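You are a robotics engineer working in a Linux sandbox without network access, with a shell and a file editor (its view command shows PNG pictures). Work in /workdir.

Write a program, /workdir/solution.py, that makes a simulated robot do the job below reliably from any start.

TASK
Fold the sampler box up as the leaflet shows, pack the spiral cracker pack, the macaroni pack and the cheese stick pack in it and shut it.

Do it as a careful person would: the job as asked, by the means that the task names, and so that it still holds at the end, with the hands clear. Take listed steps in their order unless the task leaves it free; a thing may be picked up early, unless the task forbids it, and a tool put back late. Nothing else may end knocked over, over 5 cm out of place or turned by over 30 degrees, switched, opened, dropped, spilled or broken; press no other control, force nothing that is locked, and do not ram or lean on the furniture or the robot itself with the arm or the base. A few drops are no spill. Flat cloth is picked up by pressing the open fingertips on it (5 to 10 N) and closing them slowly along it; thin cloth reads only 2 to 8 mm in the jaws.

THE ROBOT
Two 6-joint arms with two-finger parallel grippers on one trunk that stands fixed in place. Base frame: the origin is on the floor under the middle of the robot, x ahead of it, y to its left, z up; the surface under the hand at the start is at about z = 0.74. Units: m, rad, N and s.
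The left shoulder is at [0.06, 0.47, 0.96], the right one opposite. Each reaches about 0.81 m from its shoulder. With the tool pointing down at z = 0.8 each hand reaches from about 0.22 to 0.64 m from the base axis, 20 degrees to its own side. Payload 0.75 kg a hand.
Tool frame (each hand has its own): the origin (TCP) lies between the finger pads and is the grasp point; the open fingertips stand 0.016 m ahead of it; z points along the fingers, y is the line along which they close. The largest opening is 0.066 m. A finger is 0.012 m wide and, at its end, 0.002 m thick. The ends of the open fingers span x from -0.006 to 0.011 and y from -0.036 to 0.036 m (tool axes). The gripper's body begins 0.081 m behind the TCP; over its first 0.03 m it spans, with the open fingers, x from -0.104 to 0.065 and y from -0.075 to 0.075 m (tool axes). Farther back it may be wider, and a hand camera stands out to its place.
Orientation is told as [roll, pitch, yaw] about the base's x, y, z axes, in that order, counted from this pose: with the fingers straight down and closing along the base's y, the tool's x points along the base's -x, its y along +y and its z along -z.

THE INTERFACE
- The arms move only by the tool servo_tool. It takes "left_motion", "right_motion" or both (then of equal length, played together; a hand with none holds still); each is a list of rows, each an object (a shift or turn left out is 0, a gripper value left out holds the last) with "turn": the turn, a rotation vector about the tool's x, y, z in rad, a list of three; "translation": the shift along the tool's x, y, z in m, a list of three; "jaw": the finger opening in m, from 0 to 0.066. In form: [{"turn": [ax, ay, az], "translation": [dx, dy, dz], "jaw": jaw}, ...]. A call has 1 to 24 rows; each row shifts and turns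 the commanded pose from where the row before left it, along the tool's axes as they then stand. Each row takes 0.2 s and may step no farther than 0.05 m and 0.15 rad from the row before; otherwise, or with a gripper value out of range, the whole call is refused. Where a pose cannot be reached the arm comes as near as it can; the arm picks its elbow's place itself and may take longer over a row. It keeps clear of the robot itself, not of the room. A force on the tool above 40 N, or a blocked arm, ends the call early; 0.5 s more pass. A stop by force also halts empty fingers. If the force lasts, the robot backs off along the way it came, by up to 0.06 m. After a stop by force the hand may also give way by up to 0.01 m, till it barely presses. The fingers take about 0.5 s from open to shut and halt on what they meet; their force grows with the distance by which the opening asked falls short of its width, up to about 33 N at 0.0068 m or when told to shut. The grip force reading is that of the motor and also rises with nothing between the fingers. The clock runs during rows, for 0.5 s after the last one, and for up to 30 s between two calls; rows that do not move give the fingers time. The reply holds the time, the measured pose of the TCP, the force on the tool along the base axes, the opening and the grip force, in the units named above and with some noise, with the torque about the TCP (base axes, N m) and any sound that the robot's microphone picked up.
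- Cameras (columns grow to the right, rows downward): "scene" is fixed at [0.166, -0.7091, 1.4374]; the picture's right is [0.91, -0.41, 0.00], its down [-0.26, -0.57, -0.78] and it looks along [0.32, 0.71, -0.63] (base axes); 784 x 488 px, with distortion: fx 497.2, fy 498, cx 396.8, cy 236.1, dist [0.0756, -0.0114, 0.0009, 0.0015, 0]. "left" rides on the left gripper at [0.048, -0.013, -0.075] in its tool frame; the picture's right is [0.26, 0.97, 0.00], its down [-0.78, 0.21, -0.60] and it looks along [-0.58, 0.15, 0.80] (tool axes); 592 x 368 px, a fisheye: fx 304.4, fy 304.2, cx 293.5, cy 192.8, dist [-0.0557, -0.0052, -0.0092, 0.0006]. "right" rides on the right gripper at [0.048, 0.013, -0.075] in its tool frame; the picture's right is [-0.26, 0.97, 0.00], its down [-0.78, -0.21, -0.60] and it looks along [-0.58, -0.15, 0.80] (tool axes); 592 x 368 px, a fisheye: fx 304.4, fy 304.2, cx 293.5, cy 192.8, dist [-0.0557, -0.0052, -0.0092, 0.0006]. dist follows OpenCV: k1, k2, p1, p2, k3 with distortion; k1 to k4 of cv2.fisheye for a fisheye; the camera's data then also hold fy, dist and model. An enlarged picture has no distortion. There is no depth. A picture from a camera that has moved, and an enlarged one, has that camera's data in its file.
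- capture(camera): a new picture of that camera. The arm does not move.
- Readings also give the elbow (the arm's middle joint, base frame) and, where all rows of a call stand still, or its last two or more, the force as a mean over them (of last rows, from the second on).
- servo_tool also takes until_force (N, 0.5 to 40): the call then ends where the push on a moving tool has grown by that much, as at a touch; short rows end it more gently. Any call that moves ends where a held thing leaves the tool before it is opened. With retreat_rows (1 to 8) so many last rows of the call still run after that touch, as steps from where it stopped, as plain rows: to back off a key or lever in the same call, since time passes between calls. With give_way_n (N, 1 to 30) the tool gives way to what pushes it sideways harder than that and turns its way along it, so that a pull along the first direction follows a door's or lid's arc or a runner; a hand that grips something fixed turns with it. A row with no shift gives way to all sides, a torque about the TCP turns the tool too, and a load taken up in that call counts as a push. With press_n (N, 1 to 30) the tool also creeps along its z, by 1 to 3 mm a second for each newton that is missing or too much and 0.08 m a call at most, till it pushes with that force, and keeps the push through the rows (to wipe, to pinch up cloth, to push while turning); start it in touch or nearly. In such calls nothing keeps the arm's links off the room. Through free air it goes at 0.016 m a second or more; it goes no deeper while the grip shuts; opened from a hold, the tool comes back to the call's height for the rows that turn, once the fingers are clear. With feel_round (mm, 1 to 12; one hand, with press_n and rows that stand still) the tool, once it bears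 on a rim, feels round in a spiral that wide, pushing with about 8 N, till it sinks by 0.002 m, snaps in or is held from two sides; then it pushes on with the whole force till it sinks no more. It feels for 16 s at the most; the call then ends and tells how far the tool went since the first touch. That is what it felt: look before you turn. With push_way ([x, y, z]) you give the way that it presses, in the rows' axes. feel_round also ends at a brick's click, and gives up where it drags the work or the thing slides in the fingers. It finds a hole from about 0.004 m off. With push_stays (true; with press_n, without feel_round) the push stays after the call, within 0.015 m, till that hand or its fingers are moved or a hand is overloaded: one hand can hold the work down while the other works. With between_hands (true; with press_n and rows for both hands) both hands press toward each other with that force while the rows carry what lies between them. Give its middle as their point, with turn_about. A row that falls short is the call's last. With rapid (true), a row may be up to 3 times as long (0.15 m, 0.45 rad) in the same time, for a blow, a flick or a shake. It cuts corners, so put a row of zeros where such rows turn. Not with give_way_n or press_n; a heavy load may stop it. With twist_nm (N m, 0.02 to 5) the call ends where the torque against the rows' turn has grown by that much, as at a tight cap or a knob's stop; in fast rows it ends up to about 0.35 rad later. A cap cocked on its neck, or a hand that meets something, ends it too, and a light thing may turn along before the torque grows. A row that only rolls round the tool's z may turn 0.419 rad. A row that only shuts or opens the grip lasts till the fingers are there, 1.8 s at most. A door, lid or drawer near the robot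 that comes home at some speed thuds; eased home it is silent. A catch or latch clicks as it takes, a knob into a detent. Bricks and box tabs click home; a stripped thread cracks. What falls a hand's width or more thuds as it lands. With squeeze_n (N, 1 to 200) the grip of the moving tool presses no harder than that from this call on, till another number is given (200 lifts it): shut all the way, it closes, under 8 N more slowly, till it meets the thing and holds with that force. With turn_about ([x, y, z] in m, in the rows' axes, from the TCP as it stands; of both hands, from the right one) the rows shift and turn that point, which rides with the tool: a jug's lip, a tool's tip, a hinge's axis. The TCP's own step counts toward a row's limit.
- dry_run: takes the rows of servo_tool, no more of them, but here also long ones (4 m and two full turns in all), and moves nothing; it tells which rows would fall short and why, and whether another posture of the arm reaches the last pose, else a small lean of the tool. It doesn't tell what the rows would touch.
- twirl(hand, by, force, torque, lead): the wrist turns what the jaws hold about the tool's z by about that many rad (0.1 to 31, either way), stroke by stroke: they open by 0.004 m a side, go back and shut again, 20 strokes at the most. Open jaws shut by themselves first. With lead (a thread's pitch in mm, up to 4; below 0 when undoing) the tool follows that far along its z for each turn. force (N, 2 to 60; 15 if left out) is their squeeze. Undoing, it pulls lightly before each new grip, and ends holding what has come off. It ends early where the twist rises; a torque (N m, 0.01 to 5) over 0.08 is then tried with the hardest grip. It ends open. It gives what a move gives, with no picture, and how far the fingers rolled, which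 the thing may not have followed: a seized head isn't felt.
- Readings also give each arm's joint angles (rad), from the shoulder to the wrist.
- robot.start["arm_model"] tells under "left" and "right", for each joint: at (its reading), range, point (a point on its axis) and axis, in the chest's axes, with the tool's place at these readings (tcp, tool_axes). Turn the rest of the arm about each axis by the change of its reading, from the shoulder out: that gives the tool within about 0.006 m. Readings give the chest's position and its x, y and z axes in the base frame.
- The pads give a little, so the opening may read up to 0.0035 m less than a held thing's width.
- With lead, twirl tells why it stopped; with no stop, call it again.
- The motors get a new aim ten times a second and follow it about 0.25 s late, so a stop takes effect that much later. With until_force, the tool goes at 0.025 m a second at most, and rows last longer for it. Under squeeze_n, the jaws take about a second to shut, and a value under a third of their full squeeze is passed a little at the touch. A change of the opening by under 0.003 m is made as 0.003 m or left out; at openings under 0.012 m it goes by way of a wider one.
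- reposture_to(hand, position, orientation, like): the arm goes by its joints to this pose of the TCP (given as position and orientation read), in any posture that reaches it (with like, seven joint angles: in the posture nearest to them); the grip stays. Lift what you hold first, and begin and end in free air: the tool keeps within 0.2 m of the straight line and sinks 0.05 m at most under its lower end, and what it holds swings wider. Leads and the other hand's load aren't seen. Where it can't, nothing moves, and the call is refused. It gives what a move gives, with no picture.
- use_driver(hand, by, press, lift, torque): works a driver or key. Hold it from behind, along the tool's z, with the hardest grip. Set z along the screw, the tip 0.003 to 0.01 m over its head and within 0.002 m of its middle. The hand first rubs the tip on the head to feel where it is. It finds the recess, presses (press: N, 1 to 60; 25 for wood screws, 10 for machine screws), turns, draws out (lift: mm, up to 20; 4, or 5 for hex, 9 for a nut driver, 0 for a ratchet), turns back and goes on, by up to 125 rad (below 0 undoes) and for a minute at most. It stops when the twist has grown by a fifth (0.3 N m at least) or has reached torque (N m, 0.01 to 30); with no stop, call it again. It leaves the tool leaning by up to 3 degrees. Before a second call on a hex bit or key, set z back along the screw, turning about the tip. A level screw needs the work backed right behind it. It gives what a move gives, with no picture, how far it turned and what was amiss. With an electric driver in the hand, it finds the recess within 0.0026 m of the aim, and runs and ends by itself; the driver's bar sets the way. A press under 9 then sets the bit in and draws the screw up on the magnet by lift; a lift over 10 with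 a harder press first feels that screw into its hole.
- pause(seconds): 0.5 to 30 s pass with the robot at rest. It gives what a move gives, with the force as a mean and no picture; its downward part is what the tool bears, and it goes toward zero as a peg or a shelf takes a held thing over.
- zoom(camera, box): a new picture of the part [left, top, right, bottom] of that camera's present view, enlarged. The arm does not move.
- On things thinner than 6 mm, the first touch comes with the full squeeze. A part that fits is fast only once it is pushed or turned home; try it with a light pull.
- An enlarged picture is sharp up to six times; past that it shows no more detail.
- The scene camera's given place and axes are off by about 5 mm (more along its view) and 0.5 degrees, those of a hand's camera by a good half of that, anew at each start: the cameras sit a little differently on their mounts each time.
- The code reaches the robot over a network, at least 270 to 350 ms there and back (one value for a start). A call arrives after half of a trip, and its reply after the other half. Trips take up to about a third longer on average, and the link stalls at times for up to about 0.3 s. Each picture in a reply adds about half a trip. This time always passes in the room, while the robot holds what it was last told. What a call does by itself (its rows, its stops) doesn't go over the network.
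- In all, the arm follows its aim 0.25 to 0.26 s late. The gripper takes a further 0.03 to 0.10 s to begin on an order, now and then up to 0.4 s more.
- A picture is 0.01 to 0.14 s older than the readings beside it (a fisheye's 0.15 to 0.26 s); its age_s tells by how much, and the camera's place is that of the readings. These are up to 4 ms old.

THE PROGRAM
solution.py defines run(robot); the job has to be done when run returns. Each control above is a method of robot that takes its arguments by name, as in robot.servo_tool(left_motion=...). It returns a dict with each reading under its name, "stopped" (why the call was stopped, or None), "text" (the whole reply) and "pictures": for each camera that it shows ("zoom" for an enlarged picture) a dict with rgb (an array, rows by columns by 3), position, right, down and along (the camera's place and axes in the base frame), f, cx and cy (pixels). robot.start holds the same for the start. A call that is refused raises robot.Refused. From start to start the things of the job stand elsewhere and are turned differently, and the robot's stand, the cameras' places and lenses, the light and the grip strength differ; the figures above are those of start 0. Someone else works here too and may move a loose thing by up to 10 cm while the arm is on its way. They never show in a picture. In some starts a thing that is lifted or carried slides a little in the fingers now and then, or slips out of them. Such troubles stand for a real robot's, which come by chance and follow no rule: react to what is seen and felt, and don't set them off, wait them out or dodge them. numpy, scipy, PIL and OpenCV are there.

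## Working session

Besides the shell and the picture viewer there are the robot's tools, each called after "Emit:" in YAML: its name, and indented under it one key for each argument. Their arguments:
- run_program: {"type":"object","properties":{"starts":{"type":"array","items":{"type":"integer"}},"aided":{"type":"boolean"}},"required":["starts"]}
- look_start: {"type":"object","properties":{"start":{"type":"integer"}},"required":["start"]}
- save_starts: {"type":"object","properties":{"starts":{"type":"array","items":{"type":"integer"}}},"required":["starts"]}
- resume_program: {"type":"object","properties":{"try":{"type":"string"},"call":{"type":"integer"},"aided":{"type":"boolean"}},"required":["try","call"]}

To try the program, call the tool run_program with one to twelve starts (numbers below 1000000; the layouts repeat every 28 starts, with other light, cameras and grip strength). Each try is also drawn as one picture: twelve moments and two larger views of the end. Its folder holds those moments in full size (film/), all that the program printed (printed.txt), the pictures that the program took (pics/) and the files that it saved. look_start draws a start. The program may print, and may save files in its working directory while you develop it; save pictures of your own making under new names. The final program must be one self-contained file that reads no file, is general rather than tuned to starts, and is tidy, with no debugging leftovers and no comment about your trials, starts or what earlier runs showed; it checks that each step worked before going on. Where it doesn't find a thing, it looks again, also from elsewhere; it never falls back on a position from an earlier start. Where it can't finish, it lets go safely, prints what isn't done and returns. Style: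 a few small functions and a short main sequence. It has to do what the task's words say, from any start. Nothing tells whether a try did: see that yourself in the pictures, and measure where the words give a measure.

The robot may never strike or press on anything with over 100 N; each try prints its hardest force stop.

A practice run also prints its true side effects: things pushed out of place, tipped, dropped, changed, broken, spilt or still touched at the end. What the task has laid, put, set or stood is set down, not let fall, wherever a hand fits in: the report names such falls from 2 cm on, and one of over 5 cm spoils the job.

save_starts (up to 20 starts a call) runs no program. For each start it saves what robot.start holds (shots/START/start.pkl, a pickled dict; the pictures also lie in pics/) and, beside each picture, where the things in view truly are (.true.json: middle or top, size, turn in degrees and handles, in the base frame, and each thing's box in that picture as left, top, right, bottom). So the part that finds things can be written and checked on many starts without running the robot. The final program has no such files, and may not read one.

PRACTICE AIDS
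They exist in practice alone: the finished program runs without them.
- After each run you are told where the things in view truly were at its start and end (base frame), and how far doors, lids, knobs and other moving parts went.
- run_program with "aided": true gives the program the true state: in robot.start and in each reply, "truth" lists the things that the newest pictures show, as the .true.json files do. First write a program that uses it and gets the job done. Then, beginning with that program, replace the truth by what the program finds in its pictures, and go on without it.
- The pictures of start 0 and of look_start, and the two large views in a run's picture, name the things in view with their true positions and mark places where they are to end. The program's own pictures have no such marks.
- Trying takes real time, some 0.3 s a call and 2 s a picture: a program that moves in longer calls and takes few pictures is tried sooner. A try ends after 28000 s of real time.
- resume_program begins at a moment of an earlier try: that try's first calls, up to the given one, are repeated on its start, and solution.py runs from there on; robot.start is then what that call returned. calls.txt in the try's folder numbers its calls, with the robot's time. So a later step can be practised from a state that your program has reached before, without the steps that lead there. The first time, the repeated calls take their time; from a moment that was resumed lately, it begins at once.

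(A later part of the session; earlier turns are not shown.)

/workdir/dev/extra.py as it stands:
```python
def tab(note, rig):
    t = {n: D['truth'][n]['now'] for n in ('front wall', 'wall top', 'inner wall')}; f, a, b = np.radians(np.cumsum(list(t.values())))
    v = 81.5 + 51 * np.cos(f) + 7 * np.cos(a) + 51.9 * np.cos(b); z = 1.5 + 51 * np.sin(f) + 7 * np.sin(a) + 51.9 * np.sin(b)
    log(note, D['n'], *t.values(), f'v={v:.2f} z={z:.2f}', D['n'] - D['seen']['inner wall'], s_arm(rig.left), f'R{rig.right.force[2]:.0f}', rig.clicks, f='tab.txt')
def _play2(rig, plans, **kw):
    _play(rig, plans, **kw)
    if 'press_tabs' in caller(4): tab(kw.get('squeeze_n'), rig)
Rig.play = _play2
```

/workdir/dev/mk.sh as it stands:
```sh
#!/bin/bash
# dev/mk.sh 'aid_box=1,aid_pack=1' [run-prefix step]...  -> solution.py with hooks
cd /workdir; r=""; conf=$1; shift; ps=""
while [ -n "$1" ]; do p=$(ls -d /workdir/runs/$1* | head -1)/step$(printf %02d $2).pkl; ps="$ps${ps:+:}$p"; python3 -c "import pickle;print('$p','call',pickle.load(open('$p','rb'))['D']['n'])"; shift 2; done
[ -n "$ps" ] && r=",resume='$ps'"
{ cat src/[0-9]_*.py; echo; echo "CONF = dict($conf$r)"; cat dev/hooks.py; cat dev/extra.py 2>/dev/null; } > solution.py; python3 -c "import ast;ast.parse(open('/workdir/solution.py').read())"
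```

Emit:
resume_program:
  try: "runs/064_start29"
  call: 309
  aided: true

```text
start 29: the program crashed; ended at 752 s after 7 calls; force stops 0; side effects: sampler front is still touched; sampler inner is still touched; picture: runs/072_start29/film.png
truly, at the start (base frame, m): sampler box middle [0.476, 0.129, 0.741], turned 164.0 degrees; spiral cracker pack middle [0.59, 0.436, 0.754], turned -40.0 degrees; sampler box inside top [0.476, 0.127, 0.743], turned 164.0 degrees; macaroni pack middle [0.68, 0.304, 0.754], turned 14.0 degrees; cheese stick pack middle [0.411, -0.349, 0.754], turned 105.0 degrees; sampler box right lid wing middle [0.321, -0.048, 0.741], turned to 0.0 degrees (shut 90.0, open 0.0); sampler box lid middle [0.42, -0.073, 0.741], turned to 0.0 degrees (shut 90.0, open 0.0); sampler box right back ear middle [0.339, 0.056, 0.741], turned to 0.0 degrees (shut 90.0, open 0.0); sampler box lid flap middle [0.394, -0.166, 0.741], turned to 0.0 degrees (shut 90.0, open 0.0); sampler box back wall middle [0.447, 0.026, 0.741], turned to -0.0 degrees (shut 90.0, open 0.0); sampler box left lid wing middle [0.517, -0.103, 0.741], turned to 0.0 degrees (shut 90.0, open 0.0); sampler box right side middle [0.368, 0.159, 0.741], turned to 0.0 degrees (shut 90.0, open 0.0); sampler box left back ear middle [0.555, -0.004, 0.741], turned to 0.0 degrees (shut 90.0, open 0.0); spacer sleeve middle [0.245, 1.045, 0.76], turned -90.0 degrees; steel thumb nut middle [0.315, 1.05, 0.747], turned -90.0 degrees; sampler box leaflet middle [0.698, -0.043, 0.89], turned -90.0 degrees
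truly, at the end (base frame, m): sampler box middle [0.383, 0.037, 0.742], turned 180.0 degrees; spiral cracker pack middle [0.59, 0.436, 0.754], turned -40.0 degrees; sampler box inside top [0.383, 0.036, 0.743], turned 180.0 degrees; macaroni pack middle [0.68, 0.304, 0.754], turned 14.0 degrees; cheese stick pack middle [0.418, -0.409, 0.754], turned 106.0 degrees; sampler box left front ear middle [0.44, 0.115, 0.766], turned to 90.0 degrees (shut 90.0, open 0.0); sampler box inner wall middle [0.384, 0.112, 0.771], turned to 123.1 degrees (shut 90.0, open 0.0); sampler box front wall middle [0.384, 0.119, 0.767], turned to 90.6 degrees (shut 90.0, open 0.0); sampler box wall top middle [0.384, 0.116, 0.794], turned to 55.5 degrees (shut 90.0, open 0.0); sampler box left side middle [0.469, 0.037, 0.767], turned to 91.8 degrees (shut 90.0, open 0.0); sampler box back wall middle [0.382, -0.07, 0.742], turned to -0.3 degrees (shut 90.0, open 0.0); sampler box right back ear middle [0.326, -0.039, 0.766], turned to 92.6 degrees (shut 90.0, open 0.0); sampler box left back ear middle [0.44, -0.04, 0.766], turned to 93.4 degrees (shut 90.0, open 0.0); sampler box right front ear middle [0.328, 0.116, 0.766], turned to 90.0 degrees (shut 90.0, open 0.0); sampler box lid middle [0.382, -0.172, 0.742], turned to 0.0 degrees (shut 90.0, open 0.0); sampler box right side middle [0.298, 0.038, 0.767], turned to 91.8 degrees (shut 90.0, open 0.0)
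truly, parts that move: sampler box right lid wing turns from 90 (shut) to 0 (open) degrees: 0 at the start, 0 to 0.4 on the way, 0.4 at the end; sampler box lid turns from 90 (shut) to 0 (open) degrees: 0 at the start, 0 to 0.2 on the way, 0 at the end; sampler box right back ear turns from 90 (shut) to 0 (open) degrees: 0 at the start, 0 to 92.6 on the way, 92.6 at the end; sampler box lid flap turns from 90 (shut) to 0 (open) degrees: 0 at the start, 0 to 0 on the way, 0 at the end; sampler box back wall turns from 90 (shut) to 0 (open) degrees: -0 at the start, -0.3 to -0 on the way, -0.3 at the end; sampler box left lid wing turns from 90 (shut) to 0 (open) degrees: 0 at the start, 0 to 0.4 on the way, 0.4 at the end; sampler box right side turns from 90 (shut) to 0 (open) degrees: 0 at the start, 0 to 91.9 on the way, 91.8 at the end; sampler box left back ear turns from 90 (shut) to 0 (open) degrees: 0 at the start, 0 to 93.4 on the way, 93.4 at the end
Traceback (most recent call last):
  File "solution.py", line 1759, in run
    persist(rig, step, *arguments)
    ~~~~~~~^^^^^^^^^^^^^^^^^^^^^^^
  File "solution.py", line 1602, in persist
    return step(rig, *arguments)
  File "solution.py", line 1737, in traced
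    try: return step(rig, *a)
                ~~~~^^^^^^^^^
  File "solution.py", line 1462, in lock_front
    roll_inner_wall(rig)
    ~~~~~~~~~~~~~~~^^^^^
  File "solution.py", line 1447, in roll_inner_wall
    press_tabs_home(rig)
    ~~~~~~~~~~~~~~~^^^^^
  File "solution.py", line 1398, in press_tabs_home
    lift(right)
    ~~~~^^^^^^^
  File "solution.py", line 969, in lift
    arm.go([here, moved(here, 95 - 1000 * (here[2, 3] - TABLE))])
    ~~~~~~^^^^^^^^^^^^^^^^^^^^^^^^^^^^^^^^^^^^^^^^^^^^^^^^^^^^^^^
  File "solution.py", line 367, in go
    self.rig.play({self: self.plan(way, step)}, **options)
    ~~~~~~~~~~~~~^^^^^^^^^^^^^^^^^^^^^^^^^^^^^^^^^^^^^^^^^
  File "solution.py", line 1772, in _play2
    if 'press_tabs' in caller(4): tab(kw.get('squeeze_n'), rig)
                                  ~~~^^^^^^^^^^^^^^^^^^^^^^^^^^
  File "solution.py", line 1767, in tab
    t = {n: D['truth'][n]['now'] for n in ('front wall', 'wall top', 'inner wall')}; f, a, b = np.radians(np.cumsum(list(t.values())))
            ~~~~~~~~~~^^^
KeyError: 'wall top'
```

```bash
cd /workdir && cat runs/072_start29/tab.txt; grep TROUBLE runs/072_start29/log.txt
```

```text
cat: runs/072_start29/tab.txt: No such file or directory
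```

```bash
cd /workdir && sed -i "s/if 'press_tabs' in caller(4): tab/if 'press_tabs' in caller(4) and all(n in D['truth'] for n in ('front wall', 'wall top', 'inner wall')): tab/" dev/extra.py; dev/mk.sh 'aid_box=0,aid_pack=0,until=10,stop=1' 064_start29 9
```

```text
/workdir/runs/064_start29/step09.pkl call 309
```

Emit:
resume_program:
  try: "runs/064_start29"
  call: 309
  aided: true

```text
start 29: the program ran to its end; ended at 812 s after 37 calls; force stops 0; side effects: none; picture: runs/073_start29/film.png
truly, at the start (base frame, m): sampler box middle [0.476, 0.129, 0.741], turned 164.0 degrees; spiral cracker pack middle [0.59, 0.436, 0.754], turned -40.0 degrees; sampler box inside top [0.476, 0.127, 0.743], turned 164.0 degrees; macaroni pack middle [0.68, 0.304, 0.754], turned 14.0 degrees; cheese stick pack middle [0.411, -0.349, 0.754], turned 105.0 degrees; sampler box right lid wing middle [0.321, -0.048, 0.741], turned to 0.0 degrees (shut 90.0, open 0.0); sampler box lid middle [0.42, -0.073, 0.741], turned to 0.0 degrees (shut 90.0, open 0.0); sampler box right back ear middle [0.339, 0.056, 0.741], turned to 0.0 degrees (shut 90.0, open 0.0); sampler box lid flap middle [0.394, -0.166, 0.741], turned to 0.0 degrees (shut 90.0, open 0.0); sampler box back wall middle [0.447, 0.026, 0.741], turned to -0.0 degrees (shut 90.0, open 0.0); sampler box left lid wing middle [0.517, -0.103, 0.741], turned to 0.0 degrees (shut 90.0, open 0.0); sampler box right side middle [0.368, 0.159, 0.741], turned to 0.0 degrees (shut 90.0, open 0.0); sampler box left back ear middle [0.555, -0.004, 0.741], turned to 0.0 degrees (shut 90.0, open 0.0); spacer sleeve middle [0.245, 1.045, 0.76], turned -90.0 degrees; steel thumb nut middle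 [0.315, 1.05, 0.747], turned -90.0 degrees; sampler box leaflet middle [0.698, -0.043, 0.89], turned -90.0 degrees
truly, at the end (base frame, m): sampler box middle [0.385, 0.038, 0.742], turned 179.0 degrees; spiral cracker pack middle [0.59, 0.436, 0.754], turned -40.0 degrees; sampler box inside top [0.384, 0.036, 0.743], turned 179.0 degrees; macaroni pack middle [0.68, 0.304, 0.754], turned 14.0 degrees; cheese stick pack middle [0.418, -0.409, 0.754], turned 106.0 degrees; sampler box wall top middle [0.386, 0.116, 0.792], turned to 93.3 degrees (shut 90.0, open 0.0); sampler box inner wall middle [0.386, 0.112, 0.767], turned to 85.9 degrees (shut 90.0, open 0.0); sampler box front wall middle [0.387, 0.12, 0.767], turned to 89.5 degrees (shut 90.0, open 0.0); sampler box right side middle [0.299, 0.04, 0.767], turned to 91.4 degrees (shut 90.0, open 0.0); sampler box right back ear middle [0.325, -0.038, 0.766], turned to 92.5 degrees (shut 90.0, open 0.0); sampler box left side middle [0.47, 0.036, 0.767], turned to 91.4 degrees (shut 90.0, open 0.0); sampler box left back ear middle [0.44, -0.04, 0.766], turned to 93.2 degrees (shut 90.0, open 0.0); sampler box back wall middle [0.382, -0.07, 0.742], turned to -0.0 degrees (shut 90.0, open 0.0); sampler box lid middle [0.379, -0.172, 0.741], turned to 0.0 degrees (shut 90.0, open 0.0); sampler box right lid wing middle [0.278, -0.172, 0.742], turned to 0.3 degrees (shut 90.0, open 0.0); sampler box lid flap middle [0.377, -0.269, 0.742], turned to 0.3 degrees (shut 90.0, open 0.0)
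truly, parts that move: sampler box right lid wing turns from 90 (shut) to 0 (open) degrees: 0 at the start, 0 to 0.4 on the way, 0.3 at the end; sampler box lid turns from 90 (shut) to 0 (open) degrees: 0 at the start, 0 to 0.2 on the way, 0 at the end; sampler box right back ear turns from 90 (shut) to 0 (open) degrees: 0 at the start, 0 to 92.6 on the way, 92.5 at the end; sampler box lid flap turns from 90 (shut) to 0 (open) degrees: 0 at the start, 0 to 0.3 on the way, 0.3 at the end; sampler box back wall turns from 90 (shut) to 0 (open) degrees: -0 at the start, -1.5 to 0.2 on the way, -0 at the end; sampler box left lid wing turns from 90 (shut) to 0 (open) degrees: 0 at the start, 0 to 0.4 on the way, 0.4 at the end; sampler box right side turns from 90 (shut) to 0 (open) degrees: 0 at the start, 0 to 91.9 on the way, 91.4 at the end; sampler box left back ear turns from 90 (shut) to 0 (open) degrees: 0 at the start, 0 to 93.4 on the way, 93.2 at the end
```

```bash
cd /workdir && cat runs/073_start29/tab.txt; grep TROUBLE runs/073_start29/log.txt
```

```text
None 321 90.5 58.4 121.0 v=74.97 z=4.21 0 l[49 76 27] e[0 1 -1] F[-4 5 5] w8.1 g23 R2 0
None 322 90.5 58.4 120.9 v=74.88 z=4.21 0 l[49 76 27] e[0 1 -1] F[-4 3 6] w8.1 g23 R0 0
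None 323 90.5 58.5 120.9 v=74.96 z=4.20 0 l[49 76 27] e[0 1 -1] F[-4 3 5] w8.1 g24 R0 0
None 324 90.5 58.6 120.8 v=74.96 z=4.19 0 l[49 76 27] e[0 1 -1] F[-2 4 5] w8.1 g23 R-1 0
None 325 90.5 59.5 120.0 v=74.99 z=4.10 0 l[48 76 27] e[0 1 -1] F[-5 4 5] w8.1 g23 R18 0
5 326 90.5 60.4 119.1 v=74.94 z=4.00 0 l[49 77 28] e[0 1 0] F[-0 1 -5] w8.8 g6 R17 0
None 327 90.1 68.2 111.7 v=74.91 z=3.19 0 l[50 77 28] e[1 1 0] F[-0 1 -6] w9.0 g7 R34 0
3 328 89.9 70.0 109.6 v=74.56 z=3.01 0 l[50 77 28] e[1 1 1] F[-2 2 -5] w9.4 g3 R35 0
10 329 89.9 71.1 109.0 v=74.97 z=2.88 0 l[46 78 17] e[-2 2 -11] F[4 -4 12] w9.0 g9 R35 0
200 330 89.9 71.4 108.8 v=75.05 z=2.84 0 l[47 78 17] e[-1 2 -10] F[6 -5 21] w8.4 g23 R36 0
None 331 89.6 71.9 106.9 v=73.77 z=2.84 0 l[48 76 23] e[-0 0 -5] F[0 1 -3] w15.4 g0 R36 0
3 332 89.5 91.5 89.0 v=74.95 z=0.48 0 l[49 78 26] e[1 2 -2] F[-3 3 -1] w9.4 g3 R34 2
10 333 89.8 94.5 86.0 v=74.97 z=0.08 0 l[47 78 16] e[-2 2 -12] F[4 -3 11] w9.2 g9 R34 2
200 334 89.9 94.6 86.0 v=75.06 z=0.05 0 l[46 78 15] e[-3 2 -13] F[5 -3 18] w8.5 g23 R35 2
None 335 89.5 94.9 85.6 v=74.97 z=0.06 0 l[45 76 23] e[-3 -0 -5] F[-1 0 -3] w14.6 g0 R33 2
3 336 89.6 94.9 85.6 v=74.97 z=0.05 0 l[46 78 23] e[-3 2 -5] F[-1 1 -1] w9.0 g10 R35 2
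10 337 89.6 94.9 85.6 v=74.97 z=0.05 0 l[45 78 17] e[-3 2 -11] F[3 -3 12] w9.0 g10 R34 2
200 338 89.6 95.0 85.6 v=75.06 z=0.04 0 l[44 77 13] e[-5 1 -15] F[-0 -0 17] w8.5 g22 R35 2
None 339 89.5 95.0 85.5 v=74.97 z=0.05 0 l[49 75 23] e[0 -1 -4] F[7 -4 -4] w14.8 g1 R35 2
None 340 89.5 93.4 85.8 v=73.78 z=0.26 0 l[49 74 26] e[1 -2 -1] F[5 -4 -4] w14.6 g0 R-2 2
```

```bash
cd /workdir; rm -f dev/extra.py; wc -l src/*.py; cat src/1_model.py src/2_robot.py
```

```text
  195 src/1_model.py
  268 src/2_robot.py
  368 src/3_vision.py
  334 src/4_moves.py
  468 src/5_steps.py
 1633 total
"""Fold the sampler box up as its leaflet shows, pack the three snack packs in it and shut it.

Poses are 4x4 matrices in metres; a hand's pose is that of its fingertips.  Points on the box and jaw openings
are in millimetres and crease angles in degrees.  In the box's frame u runs across it, away from the robot,
v toward its front wall and z up.

Card springs back to about 0.6 of the angle it was held at, so every wall is bent well past upright.  The lid has
no catch: its flap is left springy and holds it shut from inside the front wall.
"""
from contextlib import suppress

import cv2
import numpy as np
from numpy import radians
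from numpy.linalg import inv, norm
from scipy.spatial.distance import cdist
from scipy.spatial.transform import Rotation

TABLE = 0.74
TIP = 0.016
U, V, Z = np.eye(3)
DOWN = np.diag([-1.0, 1.0, -1.0])


class Trouble(Exception):
    """A step did not come out as it should."""


def require(condition, trouble):
    if not condition:
        raise Trouble(trouble)


# ---------------------------------------------------------------------------------------------- geometry

def vec(*values):
    return np.array(values, float)


def unit(v):
    return v / norm(v)


def polar(degrees):
    return vec(np.cos(radians(degrees)), np.sin(radians(degrees)))


def rotation(turn):
    return cv2.Rodrigues(np.asarray(turn, float))[0]


def spin(degrees):
    return rotation(Z * radians(degrees))


def lean(u=0, v=0):
    """The fingers' direction when the wrist leans by these angles toward +u and +v."""
    return unit(vec(-np.tan(radians(u)), -np.tan(radians(v)), -1))


def axes(z, y):
    y = unit(y - z * (y @ z))
    return np.column_stack([np.cross(y, z), y, z])


def rigid(position, R=np.eye(3)):
    T = np.eye(4)
    T[:3, :3], T[:3, 3] = R, position
    return T


def about(point, turn):
    R = rotation(turn)
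    return rigid(point - R @ point, R)


def apply(T, points):
    return np.asarray(points) @ T[:3, :3].T + T[:3, 3]


def gap(T, S):
    """The shift and turn that lead from pose S to pose T."""
    return np.r_[T[:3, 3] - S[:3, 3], Rotation.from_matrix(T[:3, :3] @ S[:3, :3].T).as_rotvec()]


def nudge(T, step):
    return rigid(T[:3, 3] + step[:3], rotation(step[3:]) @ T[:3, :3])


def moved(T, z, along=vec(0, 0, 0)):
    """Pose T raised by z and shifted by along, in millimetres."""
    return rigid(T[:3, 3] + (along + z * Z) / 1000, T[:3, :3])


def lying(place, height=0.0):
    """The pose of a thing that lies on the table at place = (x, y, yaw in radians)."""
    return rigid(vec(place[0], place[1], TABLE + height), rotation(Z * place[2]))


def grid(*ranges):
    return np.stack(np.meshgrid(*ranges, indexing='ij'), -1).astype(float)


# ---------------------------------------------------------------------------------------------- the things

def mirrored(outline):
    return [(-u, v) for u, v in outline[::-1]]


def symmetric(half):
    return half + mirrored(half)


SIDE = [(86.5, -78.4), (138, -78.4), (138, 78.4), (86.5, 78.4)]
FRONT_EAR = [(89.5, 78.4), (136.1, 78.4), (136.1, 117.3), (126, 138), (89.5, 138)]
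BACK_EAR = [(89.5, -137), (126, -137), (136.1, -117), (136.1, -78.4), (89.5, -78.4)]
WING = [(82.6, -279.3), (125.3, -262.8), (125.3, -186.3), (119, -173.3), (112, -161.2), (103, -149.8),
        (91, -140.6), (82.6, -139.5)]
INNER = [(83.3, 139.5), (80.4, 188.4), (64, 188.4), (63, 191.4), (31, 191.4), (30, 188.4)]
PANELS = {  # parent, a point on the crease, the crease's axis, counter-clockwise outline on the flat blank
    'base': (None, (0, 0), (1, 0), symmetric([(86.5, -81.5), (86.5, 81.5)])),
    'far side': ('base', (86.5, 0), (0, -1), SIDE),
    'near side': ('base', (-86.5, 0), (0, 1), mirrored(SIDE)),
    'far front ear': ('far side', (0, 78.4), (1, 0), FRONT_EAR),
    'near front ear': ('near side', (0, 78.4), (1, 0), mirrored(FRONT_EAR)),
    'far back ear': ('far side', (0, -78.4), (-1, 0), BACK_EAR),
    'near back ear': ('near side', (0, -78.4), (-1, 0), mirrored(BACK_EAR)),
    'front wall': ('base', (0, 81.5), (1, 0), symmetric([(86.5, 81.5), (86.5, 132.5)])),
    'wall top': ('front wall', (0, 132.5), (1, 0), symmetric([(83.3, 132.5), (83.3, 139.5)])),
    'inner wall': ('wall top', (0, 139.5), (1, 0), symmetric(INNER)),
    'back wall': ('base', (0, -81.5), (-1, 0), symmetric([(86.5, -132.5), (86.5, -81.5)])),
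    'lid': ('back wall', (0, -132.5), (-1, 0), symmetric([(82.6, -286), (82.6, -132.5)])),
    'far wing': ('lid', (82, 0), (0, -1), WING),
    'near wing': ('lid', (-82, 0), (0, 1), mirrored(WING)),
    'flap': ('lid', (0, -285.6), (-1, 0), symmetric([(65.5, -328.5), (77.4, -286)])),
}
CREASES = list(PANELS)[1:]
OUTWARD = {'far': 1, 'near': -1}
WORK_Y = 0.034  # where both hands reach every crease
PACK_V = -9
LABELS = {  # each label's chroma less the table's, how far it may be off, and how bright it may be
    'spiral cracker pack': ((0.5, -0.12), 0.16, 0.6),
    'macaroni pack': ((1.15, -0.05), 0.42, 0.8),
    'cheese stick pack': ((0.3, -1.25), 0.5, 2.5),
}
PACK_POINTS = grid(np.linspace(-19, 19, 3), np.linspace(-52, 52, 7), [0, 28]).reshape(-1, 3) / 1000


def chain(name):
    """A panel and the panels that it hangs on."""
    return [name] + chain(PANELS[name][0]) if name else []


def folded(name, angles):
    """The transform that takes a panel's points from the flat blank to the folded box."""
    parent, point, axis, _ = PANELS[name]
    if parent is None:
        return np.eye(4)
    return folded(parent, angles) @ about(vec(*point, 1.5), vec(*axis, 0) * radians(angles.get(name, 0)))


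def panel_point(name, angles, *point):
    return apply(folded(name, angles), vec(*point))


def rim(outline, spacing=5):
    """Points all round an outline with their outward normals, and which of them lie clear of its corners."""
    points, normals, clear = [], [], []
    for a, b in zip(np.array(outline), np.roll(outline, -1, 0)):
        length, (tu, tv) = norm(b - a), unit(b - a)
        for d in np.linspace(0, length, int(length / spacing) + 1, endpoint=False):
            points.append((a[0] + tu * d, a[1] + tv * d, 0))
            normals.append((tv, -tu, 0))
            clear.append(3 < d < length - 3)
    return np.array(points), np.array(normals), np.array(clear)


RIMS = {name: rim(panel[3]) for name, panel in PANELS.items()}


def panel_pose(place, angles, name):
    """The transform from a panel's points on the flat blank (mm) to the room (m)."""
    return lying(place) @ np.diag([0.001, 0.001, 0.001, 1]) @ folded(name, angles)


def box_points(place, angles):
    """Points spread over all panels."""
    spread = []
    for name, (points, _, _) in RIMS.items():
        middle = points.mean(0)
        rings = [middle + (points[::every] - middle) * size for size, every in ((1, 2), (0.7, 4), (0.35, 8))]
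        spread.append(apply(panel_pose(place, angles, name), np.vstack(rings) + 3 * Z))
    return np.vstack(spread)


# ---------------------------------------------------------------------------------------------- the robot

STIFFNESS = vec(90, 165, 185, 60, 135, 28)
STICTION = vec(4.2, 10.8, 8.7, 4, 3, 5) / 1000
JOINTS = [0, 1, 3, 4, 5, 6]
HAND_BODY = [((-22, -75, -125), (22, 75, -91)), ((20, -30, -112), (66, 30, -80)),
             ((-108, -25, -160), (0, 25, -107)), ((-32, -30, -230), (32, 30, -125))]
HELD_PACK = ((-60, -22, -20), (60, 22, 22))
BLOCK_POINTS = grid([0, 0.5, 1], np.linspace(0, 1, 5), [0, 1]).reshape(-1, 3)


class Arm:
    """One arm: its kinematics, corrected by calibration, and its moves."""

    def __init__(self, rig, name, start):
        model, chest = start['arm_model'][name], np.array(start['chest position'])
        self.rig, self.name, self.side = rig, name, 1 if name == 'left' else -1
        self.zero = np.array(model['at'])[JOINTS]
        self.limits = (np.array(model['range'])[JOINTS] + (0.05, -0.05)).T
        self.limits[0, 2] = 0.3  # the elbow stays bent
        self.points = np.array(model['point'])[JOINTS] + chest
        self.axes = np.array([unit(np.array(model['axis'][j])) for j in JOINTS])
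        self.tool = rigid(model['tcp'] + chest, Rotation.from_matrix(np.transpose(model['tool_axes'])).as_matrix())
        self.errors = np.zeros(18)  # joint offsets, the pose of the arm's foot, the pose of its camera
        self.holds, self.loaded = None, False
        self.read(start)
        self.restart(self.q, np.zeros(3))

    @property
    def other(self):
        return self.rig.right if self.side > 0 else self.rig.left

    def read(self, reply):
        value = lambda key: reply[f'{self.name}_{key}']
        self.q = np.array(value('joint angles'))[JOINTS]
        self.reading = rigid(value('position'), Rotation.from_euler('xyz', value('orientation')).as_matrix() @ DOWN)
        self.force = np.array(reply.get(f'{self.name}_mean force', value('ft_force')))
        self.width, self.grip = 1000 * value('gripper_width'), value('grasp_force')

    def restart(self, aim, push):
        """Take the present readings as the commanded state, as the robot does after a stop."""
        self.command, self.sent, self.aim, self.push = self.reading, self.q, aim, push
        self.bias, self.heading = np.zeros((2, 6))

    def forward(self, q, errors=None):
        """The TCP's pose and the joints' axes and points: as read, or with errors as they truly are."""
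        R, t, joint_axes, joint_points = np.eye(3), np.zeros(3), [], []
        if errors is not None:
            q, R = q + errors[:6], rotation(errors[9:12])
            t = self.points[1] - R @ self.points[1] + errors[6:9]
        for axis, point, angle in zip(self.axes, self.points, q - self.zero):
            joint_axes.append(R @ axis)
            joint_points.append(R @ point + t)
            turn = rotation(axis * angle)
            t, R = t + R @ (point - turn @ point), R @ turn
        return rigid(t, R) @ self.tool, np.array(joint_axes), np.array(joint_points)

    def tip(self, q=None):
        return self.forward(self.q if q is None else q, self.errors)[0] @ rigid(TIP * Z)

    def inverse(self, T, q, weight=0.2):
        """Joint angles near q for the fingertip pose T, and the shift and turn by which they miss it."""
        weights = np.repeat([1, weight], 3)
        for _ in range(40):
            S, joint_axes, joint_points = self.forward(q, self.errors)
            tip = apply(S, TIP * Z)
            miss = np.r_[T[:3, 3] - tip, cv2.Rodrigues(T[:3, :3] @ S[:3, :3].T)[0].ravel()]
            J = (np.c_[np.cross(joint_axes, tip - joint_points), joint_axes] * weights).T
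            solve = lambda J: np.linalg.solve(J.T @ J + 2e-5 * np.eye(6), J.T @ (miss * weights))
            step = solve(J)
            step = solve(J * ~((q <= self.limits[0]) & (step < 0) | (q >= self.limits[1]) & (step > 0)))
            if np.abs(step).max() < 2e-4:
                break
            q = np.clip(q + step * min(1, 0.4 / np.abs(step).max()), *self.limits)
        return q, miss

    def posture(self, T):
        """Joint angles for T with the wrist unflipped, or None."""
        if norm(apply(T, -0.2 * Z) - self.points[1]) < 0.66:
            for roll in (0, -2, 2):
                q, miss = self.inverse(T, vec(0.7, 0.6, 1.4, 0, 0.9, roll))
                if norm(miss) < 0.003 and q[4] > 0:
                    return q
        return None

    def at_ease(self, T, room=0.012, jaw=66, things=None):
        """Joint angles for T if it lies well within reach and has that much room, or None."""
        q = self.posture(T)
        if q is None or q[2] < 0.45 or q[4] < 0.3 or abs(q[3]) > 1.5 or abs(q[5]) > 2.8:
            return None
        return q if self.clearance(q, jaw, things) > room else None

    def blocks(self, jaw):
        """Low and high corners of blocks that enclose the hand, in the fingertips' frame."""
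        blocks = HAND_BODY + [HELD_PACK] * self.loaded
        for depth in (10, 30, 50, 70, 90):
            x, y = min(5 + 0.27 * depth, 25), jaw / 2 + min(2 + 0.4 * depth, 26)
            blocks.append(((-x, -y, -depth), (x, y, min(0, 20 - depth))))
        return np.array(blocks) / 1000

    def body(self, q, jaw):
        """Points on the hand, points along the forearm, and a function for the hand's distance from points."""
        T, _, joints = self.forward(q, self.errors)
        T = T @ rigid(TIP * Z)
        low, high = self.blocks(jaw).transpose(1, 0, 2)

        def distance(points):
            local = apply(inv(T), points)[:, None]
            return norm(np.maximum(0, np.maximum(low - local, local - high)), axis=2).min()

        hand = apply(T, (low[:, None] + BLOCK_POINTS * (high - low)[:, None]).reshape(-1, 3))
        return hand, np.linspace(joints[2], joints[4], 8), distance

    def clearance(self, q, jaw=66, things=None):
        """The arm's distance from the room, the robot's stand, the other arm and, if given, the table and things."""
        hand, forearm, distance = self.body(q, jaw)
        other_hand, other_forearm, other_distance = self.other.body(self.other.q, self.other.width)
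        gaps = [self.rig.room(hand).min(), self.rig.room(forearm).min() - 0.04,
                np.maximum(hand[:, 0] - 0.185, hand[:, 2] - 0.84).min(),
                distance(other_hand) - 0.008, other_distance(hand) - 0.008,
                distance(other_forearm) - 0.043, other_distance(forearm) - 0.043,
                norm(forearm[:, None] - other_forearm, axis=2).min() - 0.078]
        if things is not None:
            gaps += [distance(things), hand[:, 2].min() - TABLE - 0.02]
        return min(gaps)

    def between(self, start, end):
        """Joint rows from start to end, each short enough for one row of servo_tool."""
        count = 1
        while True:
            rows = np.linspace(start, end, count + 1)
            poses = [self.forward(q)[0] for q in rows]
            steps = np.array([gap(a, b) for a, b in zip(poses, poses[1:])])
            excess = max(norm(steps[:, :3], axis=1).max() / 0.032, norm(steps[:, 3:], axis=1).max() / 0.115,
                         np.abs(end - start).max() / count / 0.2)
            if excess <= 1:
                return list(rows[1:])
            count = max(count + 1, int(count * excess))

    def plan(self, way, step=28):
        """Joint rows along straight lines through way points: a pose, (pose, jaw) or (pose, jaw, force).

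        The force, a vector or a number for straight down, is made by aiming the soft joints beyond the pose.
        """
        q, S, push, rows = self.aim, self.tip(self.aim), self.push, []
        for point in way:
            T, jaw, force = (point, None, 0) if isinstance(point, np.ndarray) else (*point, 0)[:3]
            force, leg = -force * Z if np.isscalar(force) else force, gap(T, S)
            count = int(np.ceil(max(1, norm(leg[:3]) * 1000 / step, norm(leg[3:]) / 0.11, norm(force - push) / 10)))
            for share in np.arange(1, count + 1) / count:
                pose = nudge(S, leg * share)
                q, miss = self.inverse(pose, q, 0.04)
                require(norm(miss[3:]) < 0.15, f'a pose is out of the {self.name} arm\'s reach')
                _, joint_axes, joint_points = self.forward(q, self.errors)
                torques = np.cross(joint_axes, pose[:3, 3] - joint_points) @ (push + (force - push) * share)
                rows.append((q + self.bias + torques / STIFFNESS, jaw))
            S, push = T, force
        self.aim, self.push = q, push
        return rows

    def row(self, q, jaw):
        """The servo_tool row to q, overshot by each joint's friction."""
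        self.heading = np.clip(self.heading + (q - self.sent) / 0.002, -1, 1)
        T = self.forward(q + STICTION * self.heading)[0]
        step = gap(inv(self.command) @ T, np.eye(4))
        step /= max(1, norm(step[:3]) / 0.049, norm(step[3:]) / 0.148)
        self.command, self.sent = self.command @ nudge(np.eye(4), step), q
        row = {'translation': step[:3].tolist(), 'turn': step[3:].tolist()}
        return row if jaw is None else {**row, 'jaw': float(jaw) / 1000}

    def go(self, way, step=28, **options):
        self.rig.play({self: self.plan(way, step)}, **options)

    def travel(self, T, jaw=None):
        """Move through free air to T, by that one of a few routes which keeps best clear of everything."""
        end, things, up, routes = self.posture(T), self.rig.things(), vec(0, -0.35, 0.2, 0, 0.15, 0), []
        require(end is not None, f'a pose is out of the {self.name} arm\'s reach')
        for via in ([], [(self.aim + end) / 2 + 0.6 * up], *([self.aim + k * up, end + k * up] for k in (0.6, 1.3, 2))):
            corners = [self.aim, *via, end]
            rows = sum((self.between(a, b) for a, b in zip(corners, corners[1:])), [])
            risk = sum(max(0, 0.02 - self.clearance(q, max(self.width, jaw or 0), things)) ** 2 for q in rows[:-1])
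            routes.append((risk + 2e-6 * len(rows), rows))
            if risk < 1e-5:
                break
        rows = min(routes, key=lambda route: route[0])[1]
        self.aim, self.push = end, np.zeros(3)
        self.rig.play({self: [(q + self.bias, jaw) for q in rows + rows[-1:]]})
        self.bias = self.bias + 0.3 * np.clip(self.aim - self.q, -0.04, 0.04)

    def settle(self, within=1.2):
        """Correct the command till the readings agree with the aim."""
        for _ in range(3):
            miss = gap(self.tip(self.aim), self.tip())
            if norm(miss[:3]) * 1000 < within and norm(miss[3:]) < 0.015:
                break
            change = 0.8 * np.clip(self.aim - self.q, -0.04, 0.04)
            self.bias = self.bias + change
            self.rig.play({self: [(self.sent + change, None)]})


class Rig:
    """The robot and what it knows of the table, the box and the packs."""

    def __init__(self, robot):
        self.robot, self.clicks = robot, 0
        self.left, self.right = self.arms = [Arm(self, name, robot.start) for name in ('left', 'right')]
        self.colours = {}  # the table's colour in each camera
        self.edge = self.ends = self.leaflet = None  # the table's near edge and ends; the leaflet's foot and ends
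        self.place, self.angles, self.doubts = None, dict.fromkeys(CREASES, 0.0), dict.fromkeys(CREASES, 0.0)
        self.packs, self.packed = {}, set()

    @property
    def box(self):
        return lying(self.place)

    def pose(self, point, z, y, jaw=0):
        """The hand pose in the box's frame that has the finger on the +y side at point."""
        R = axes(z, y)
        return self.box @ rigid((vec(*point) - R[:, 1] * jaw / 2) / 1000, R)

    def expect(self, angles, doubt=40):
        """Note the angles at which creases should now come to rest, and by how much they may be off."""
        self.angles.update(angles)
        self.doubts.update(dict.fromkeys(angles, doubt))

    def things(self):
        return np.vstack([box_points(self.place, self.angles)] + [apply(T, PACK_POINTS) for T in self.packs.values()])

    def room(self, points):
        """How far points lie from the leaflet and from the wall behind the table."""
        x, y, z = points.T
        foot, right, left = self.leaflet
        sheet = np.maximum(foot - 0.005 + 0.25 * np.minimum(z - TABLE, 0.35) - x, np.maximum(y - left, right - y))
        return np.minimum(sheet, self.edge + 0.435 - x)

    def take(self, reply):
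        self.clicks += reply['text'].count('click')
        for arm in self.arms:
            arm.read(reply)
        return reply

    def pause(self, seconds):
        self.take(self.robot.pause(seconds=seconds))

    def play(self, plans, **options):
        """Send each arm's joint rows, together."""
        rows = {}
        for arm, plan in plans.items():
            starts = [arm.sent] + [q for q, _ in plan]
            rows[arm] = [(p, jaw) for start, (q, jaw) in zip(starts, plan) for p in arm.between(start, q)]
        count = max(map(len, rows.values()))
        rows = {arm: plan + plan[-1:] * (count - len(plan)) for arm, plan in rows.items()}
        for first in range(0, count, 24):
            motion = {f'{arm.name}_motion': [arm.row(*r) for r in plan[first:first + 24]] for arm, plan in rows.items()}
            reply = self.take(self.robot.servo_tool(**motion, **options))
            stopped = reply['stopped']
            if stopped and 'left the tool' in stopped:
                done = first + int(stopped.split('row ')[1].split()[0]) - 1
                for arm in self.arms:
                    rows[arm] = [(q - arm.bias, jaw) for q, jaw in rows.get(arm, [])[done:] or [(arm.sent, None)]]
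                    arm.restart(arm.aim, arm.push)
                return self.play(rows, **options)
            if stopped or 'short' in reply['text']:
                for arm in self.arms if stopped else rows:
                    arm.restart(arm.q, np.zeros(3))
                raise Trouble(stopped or 'an arm fell short of its pose')
```

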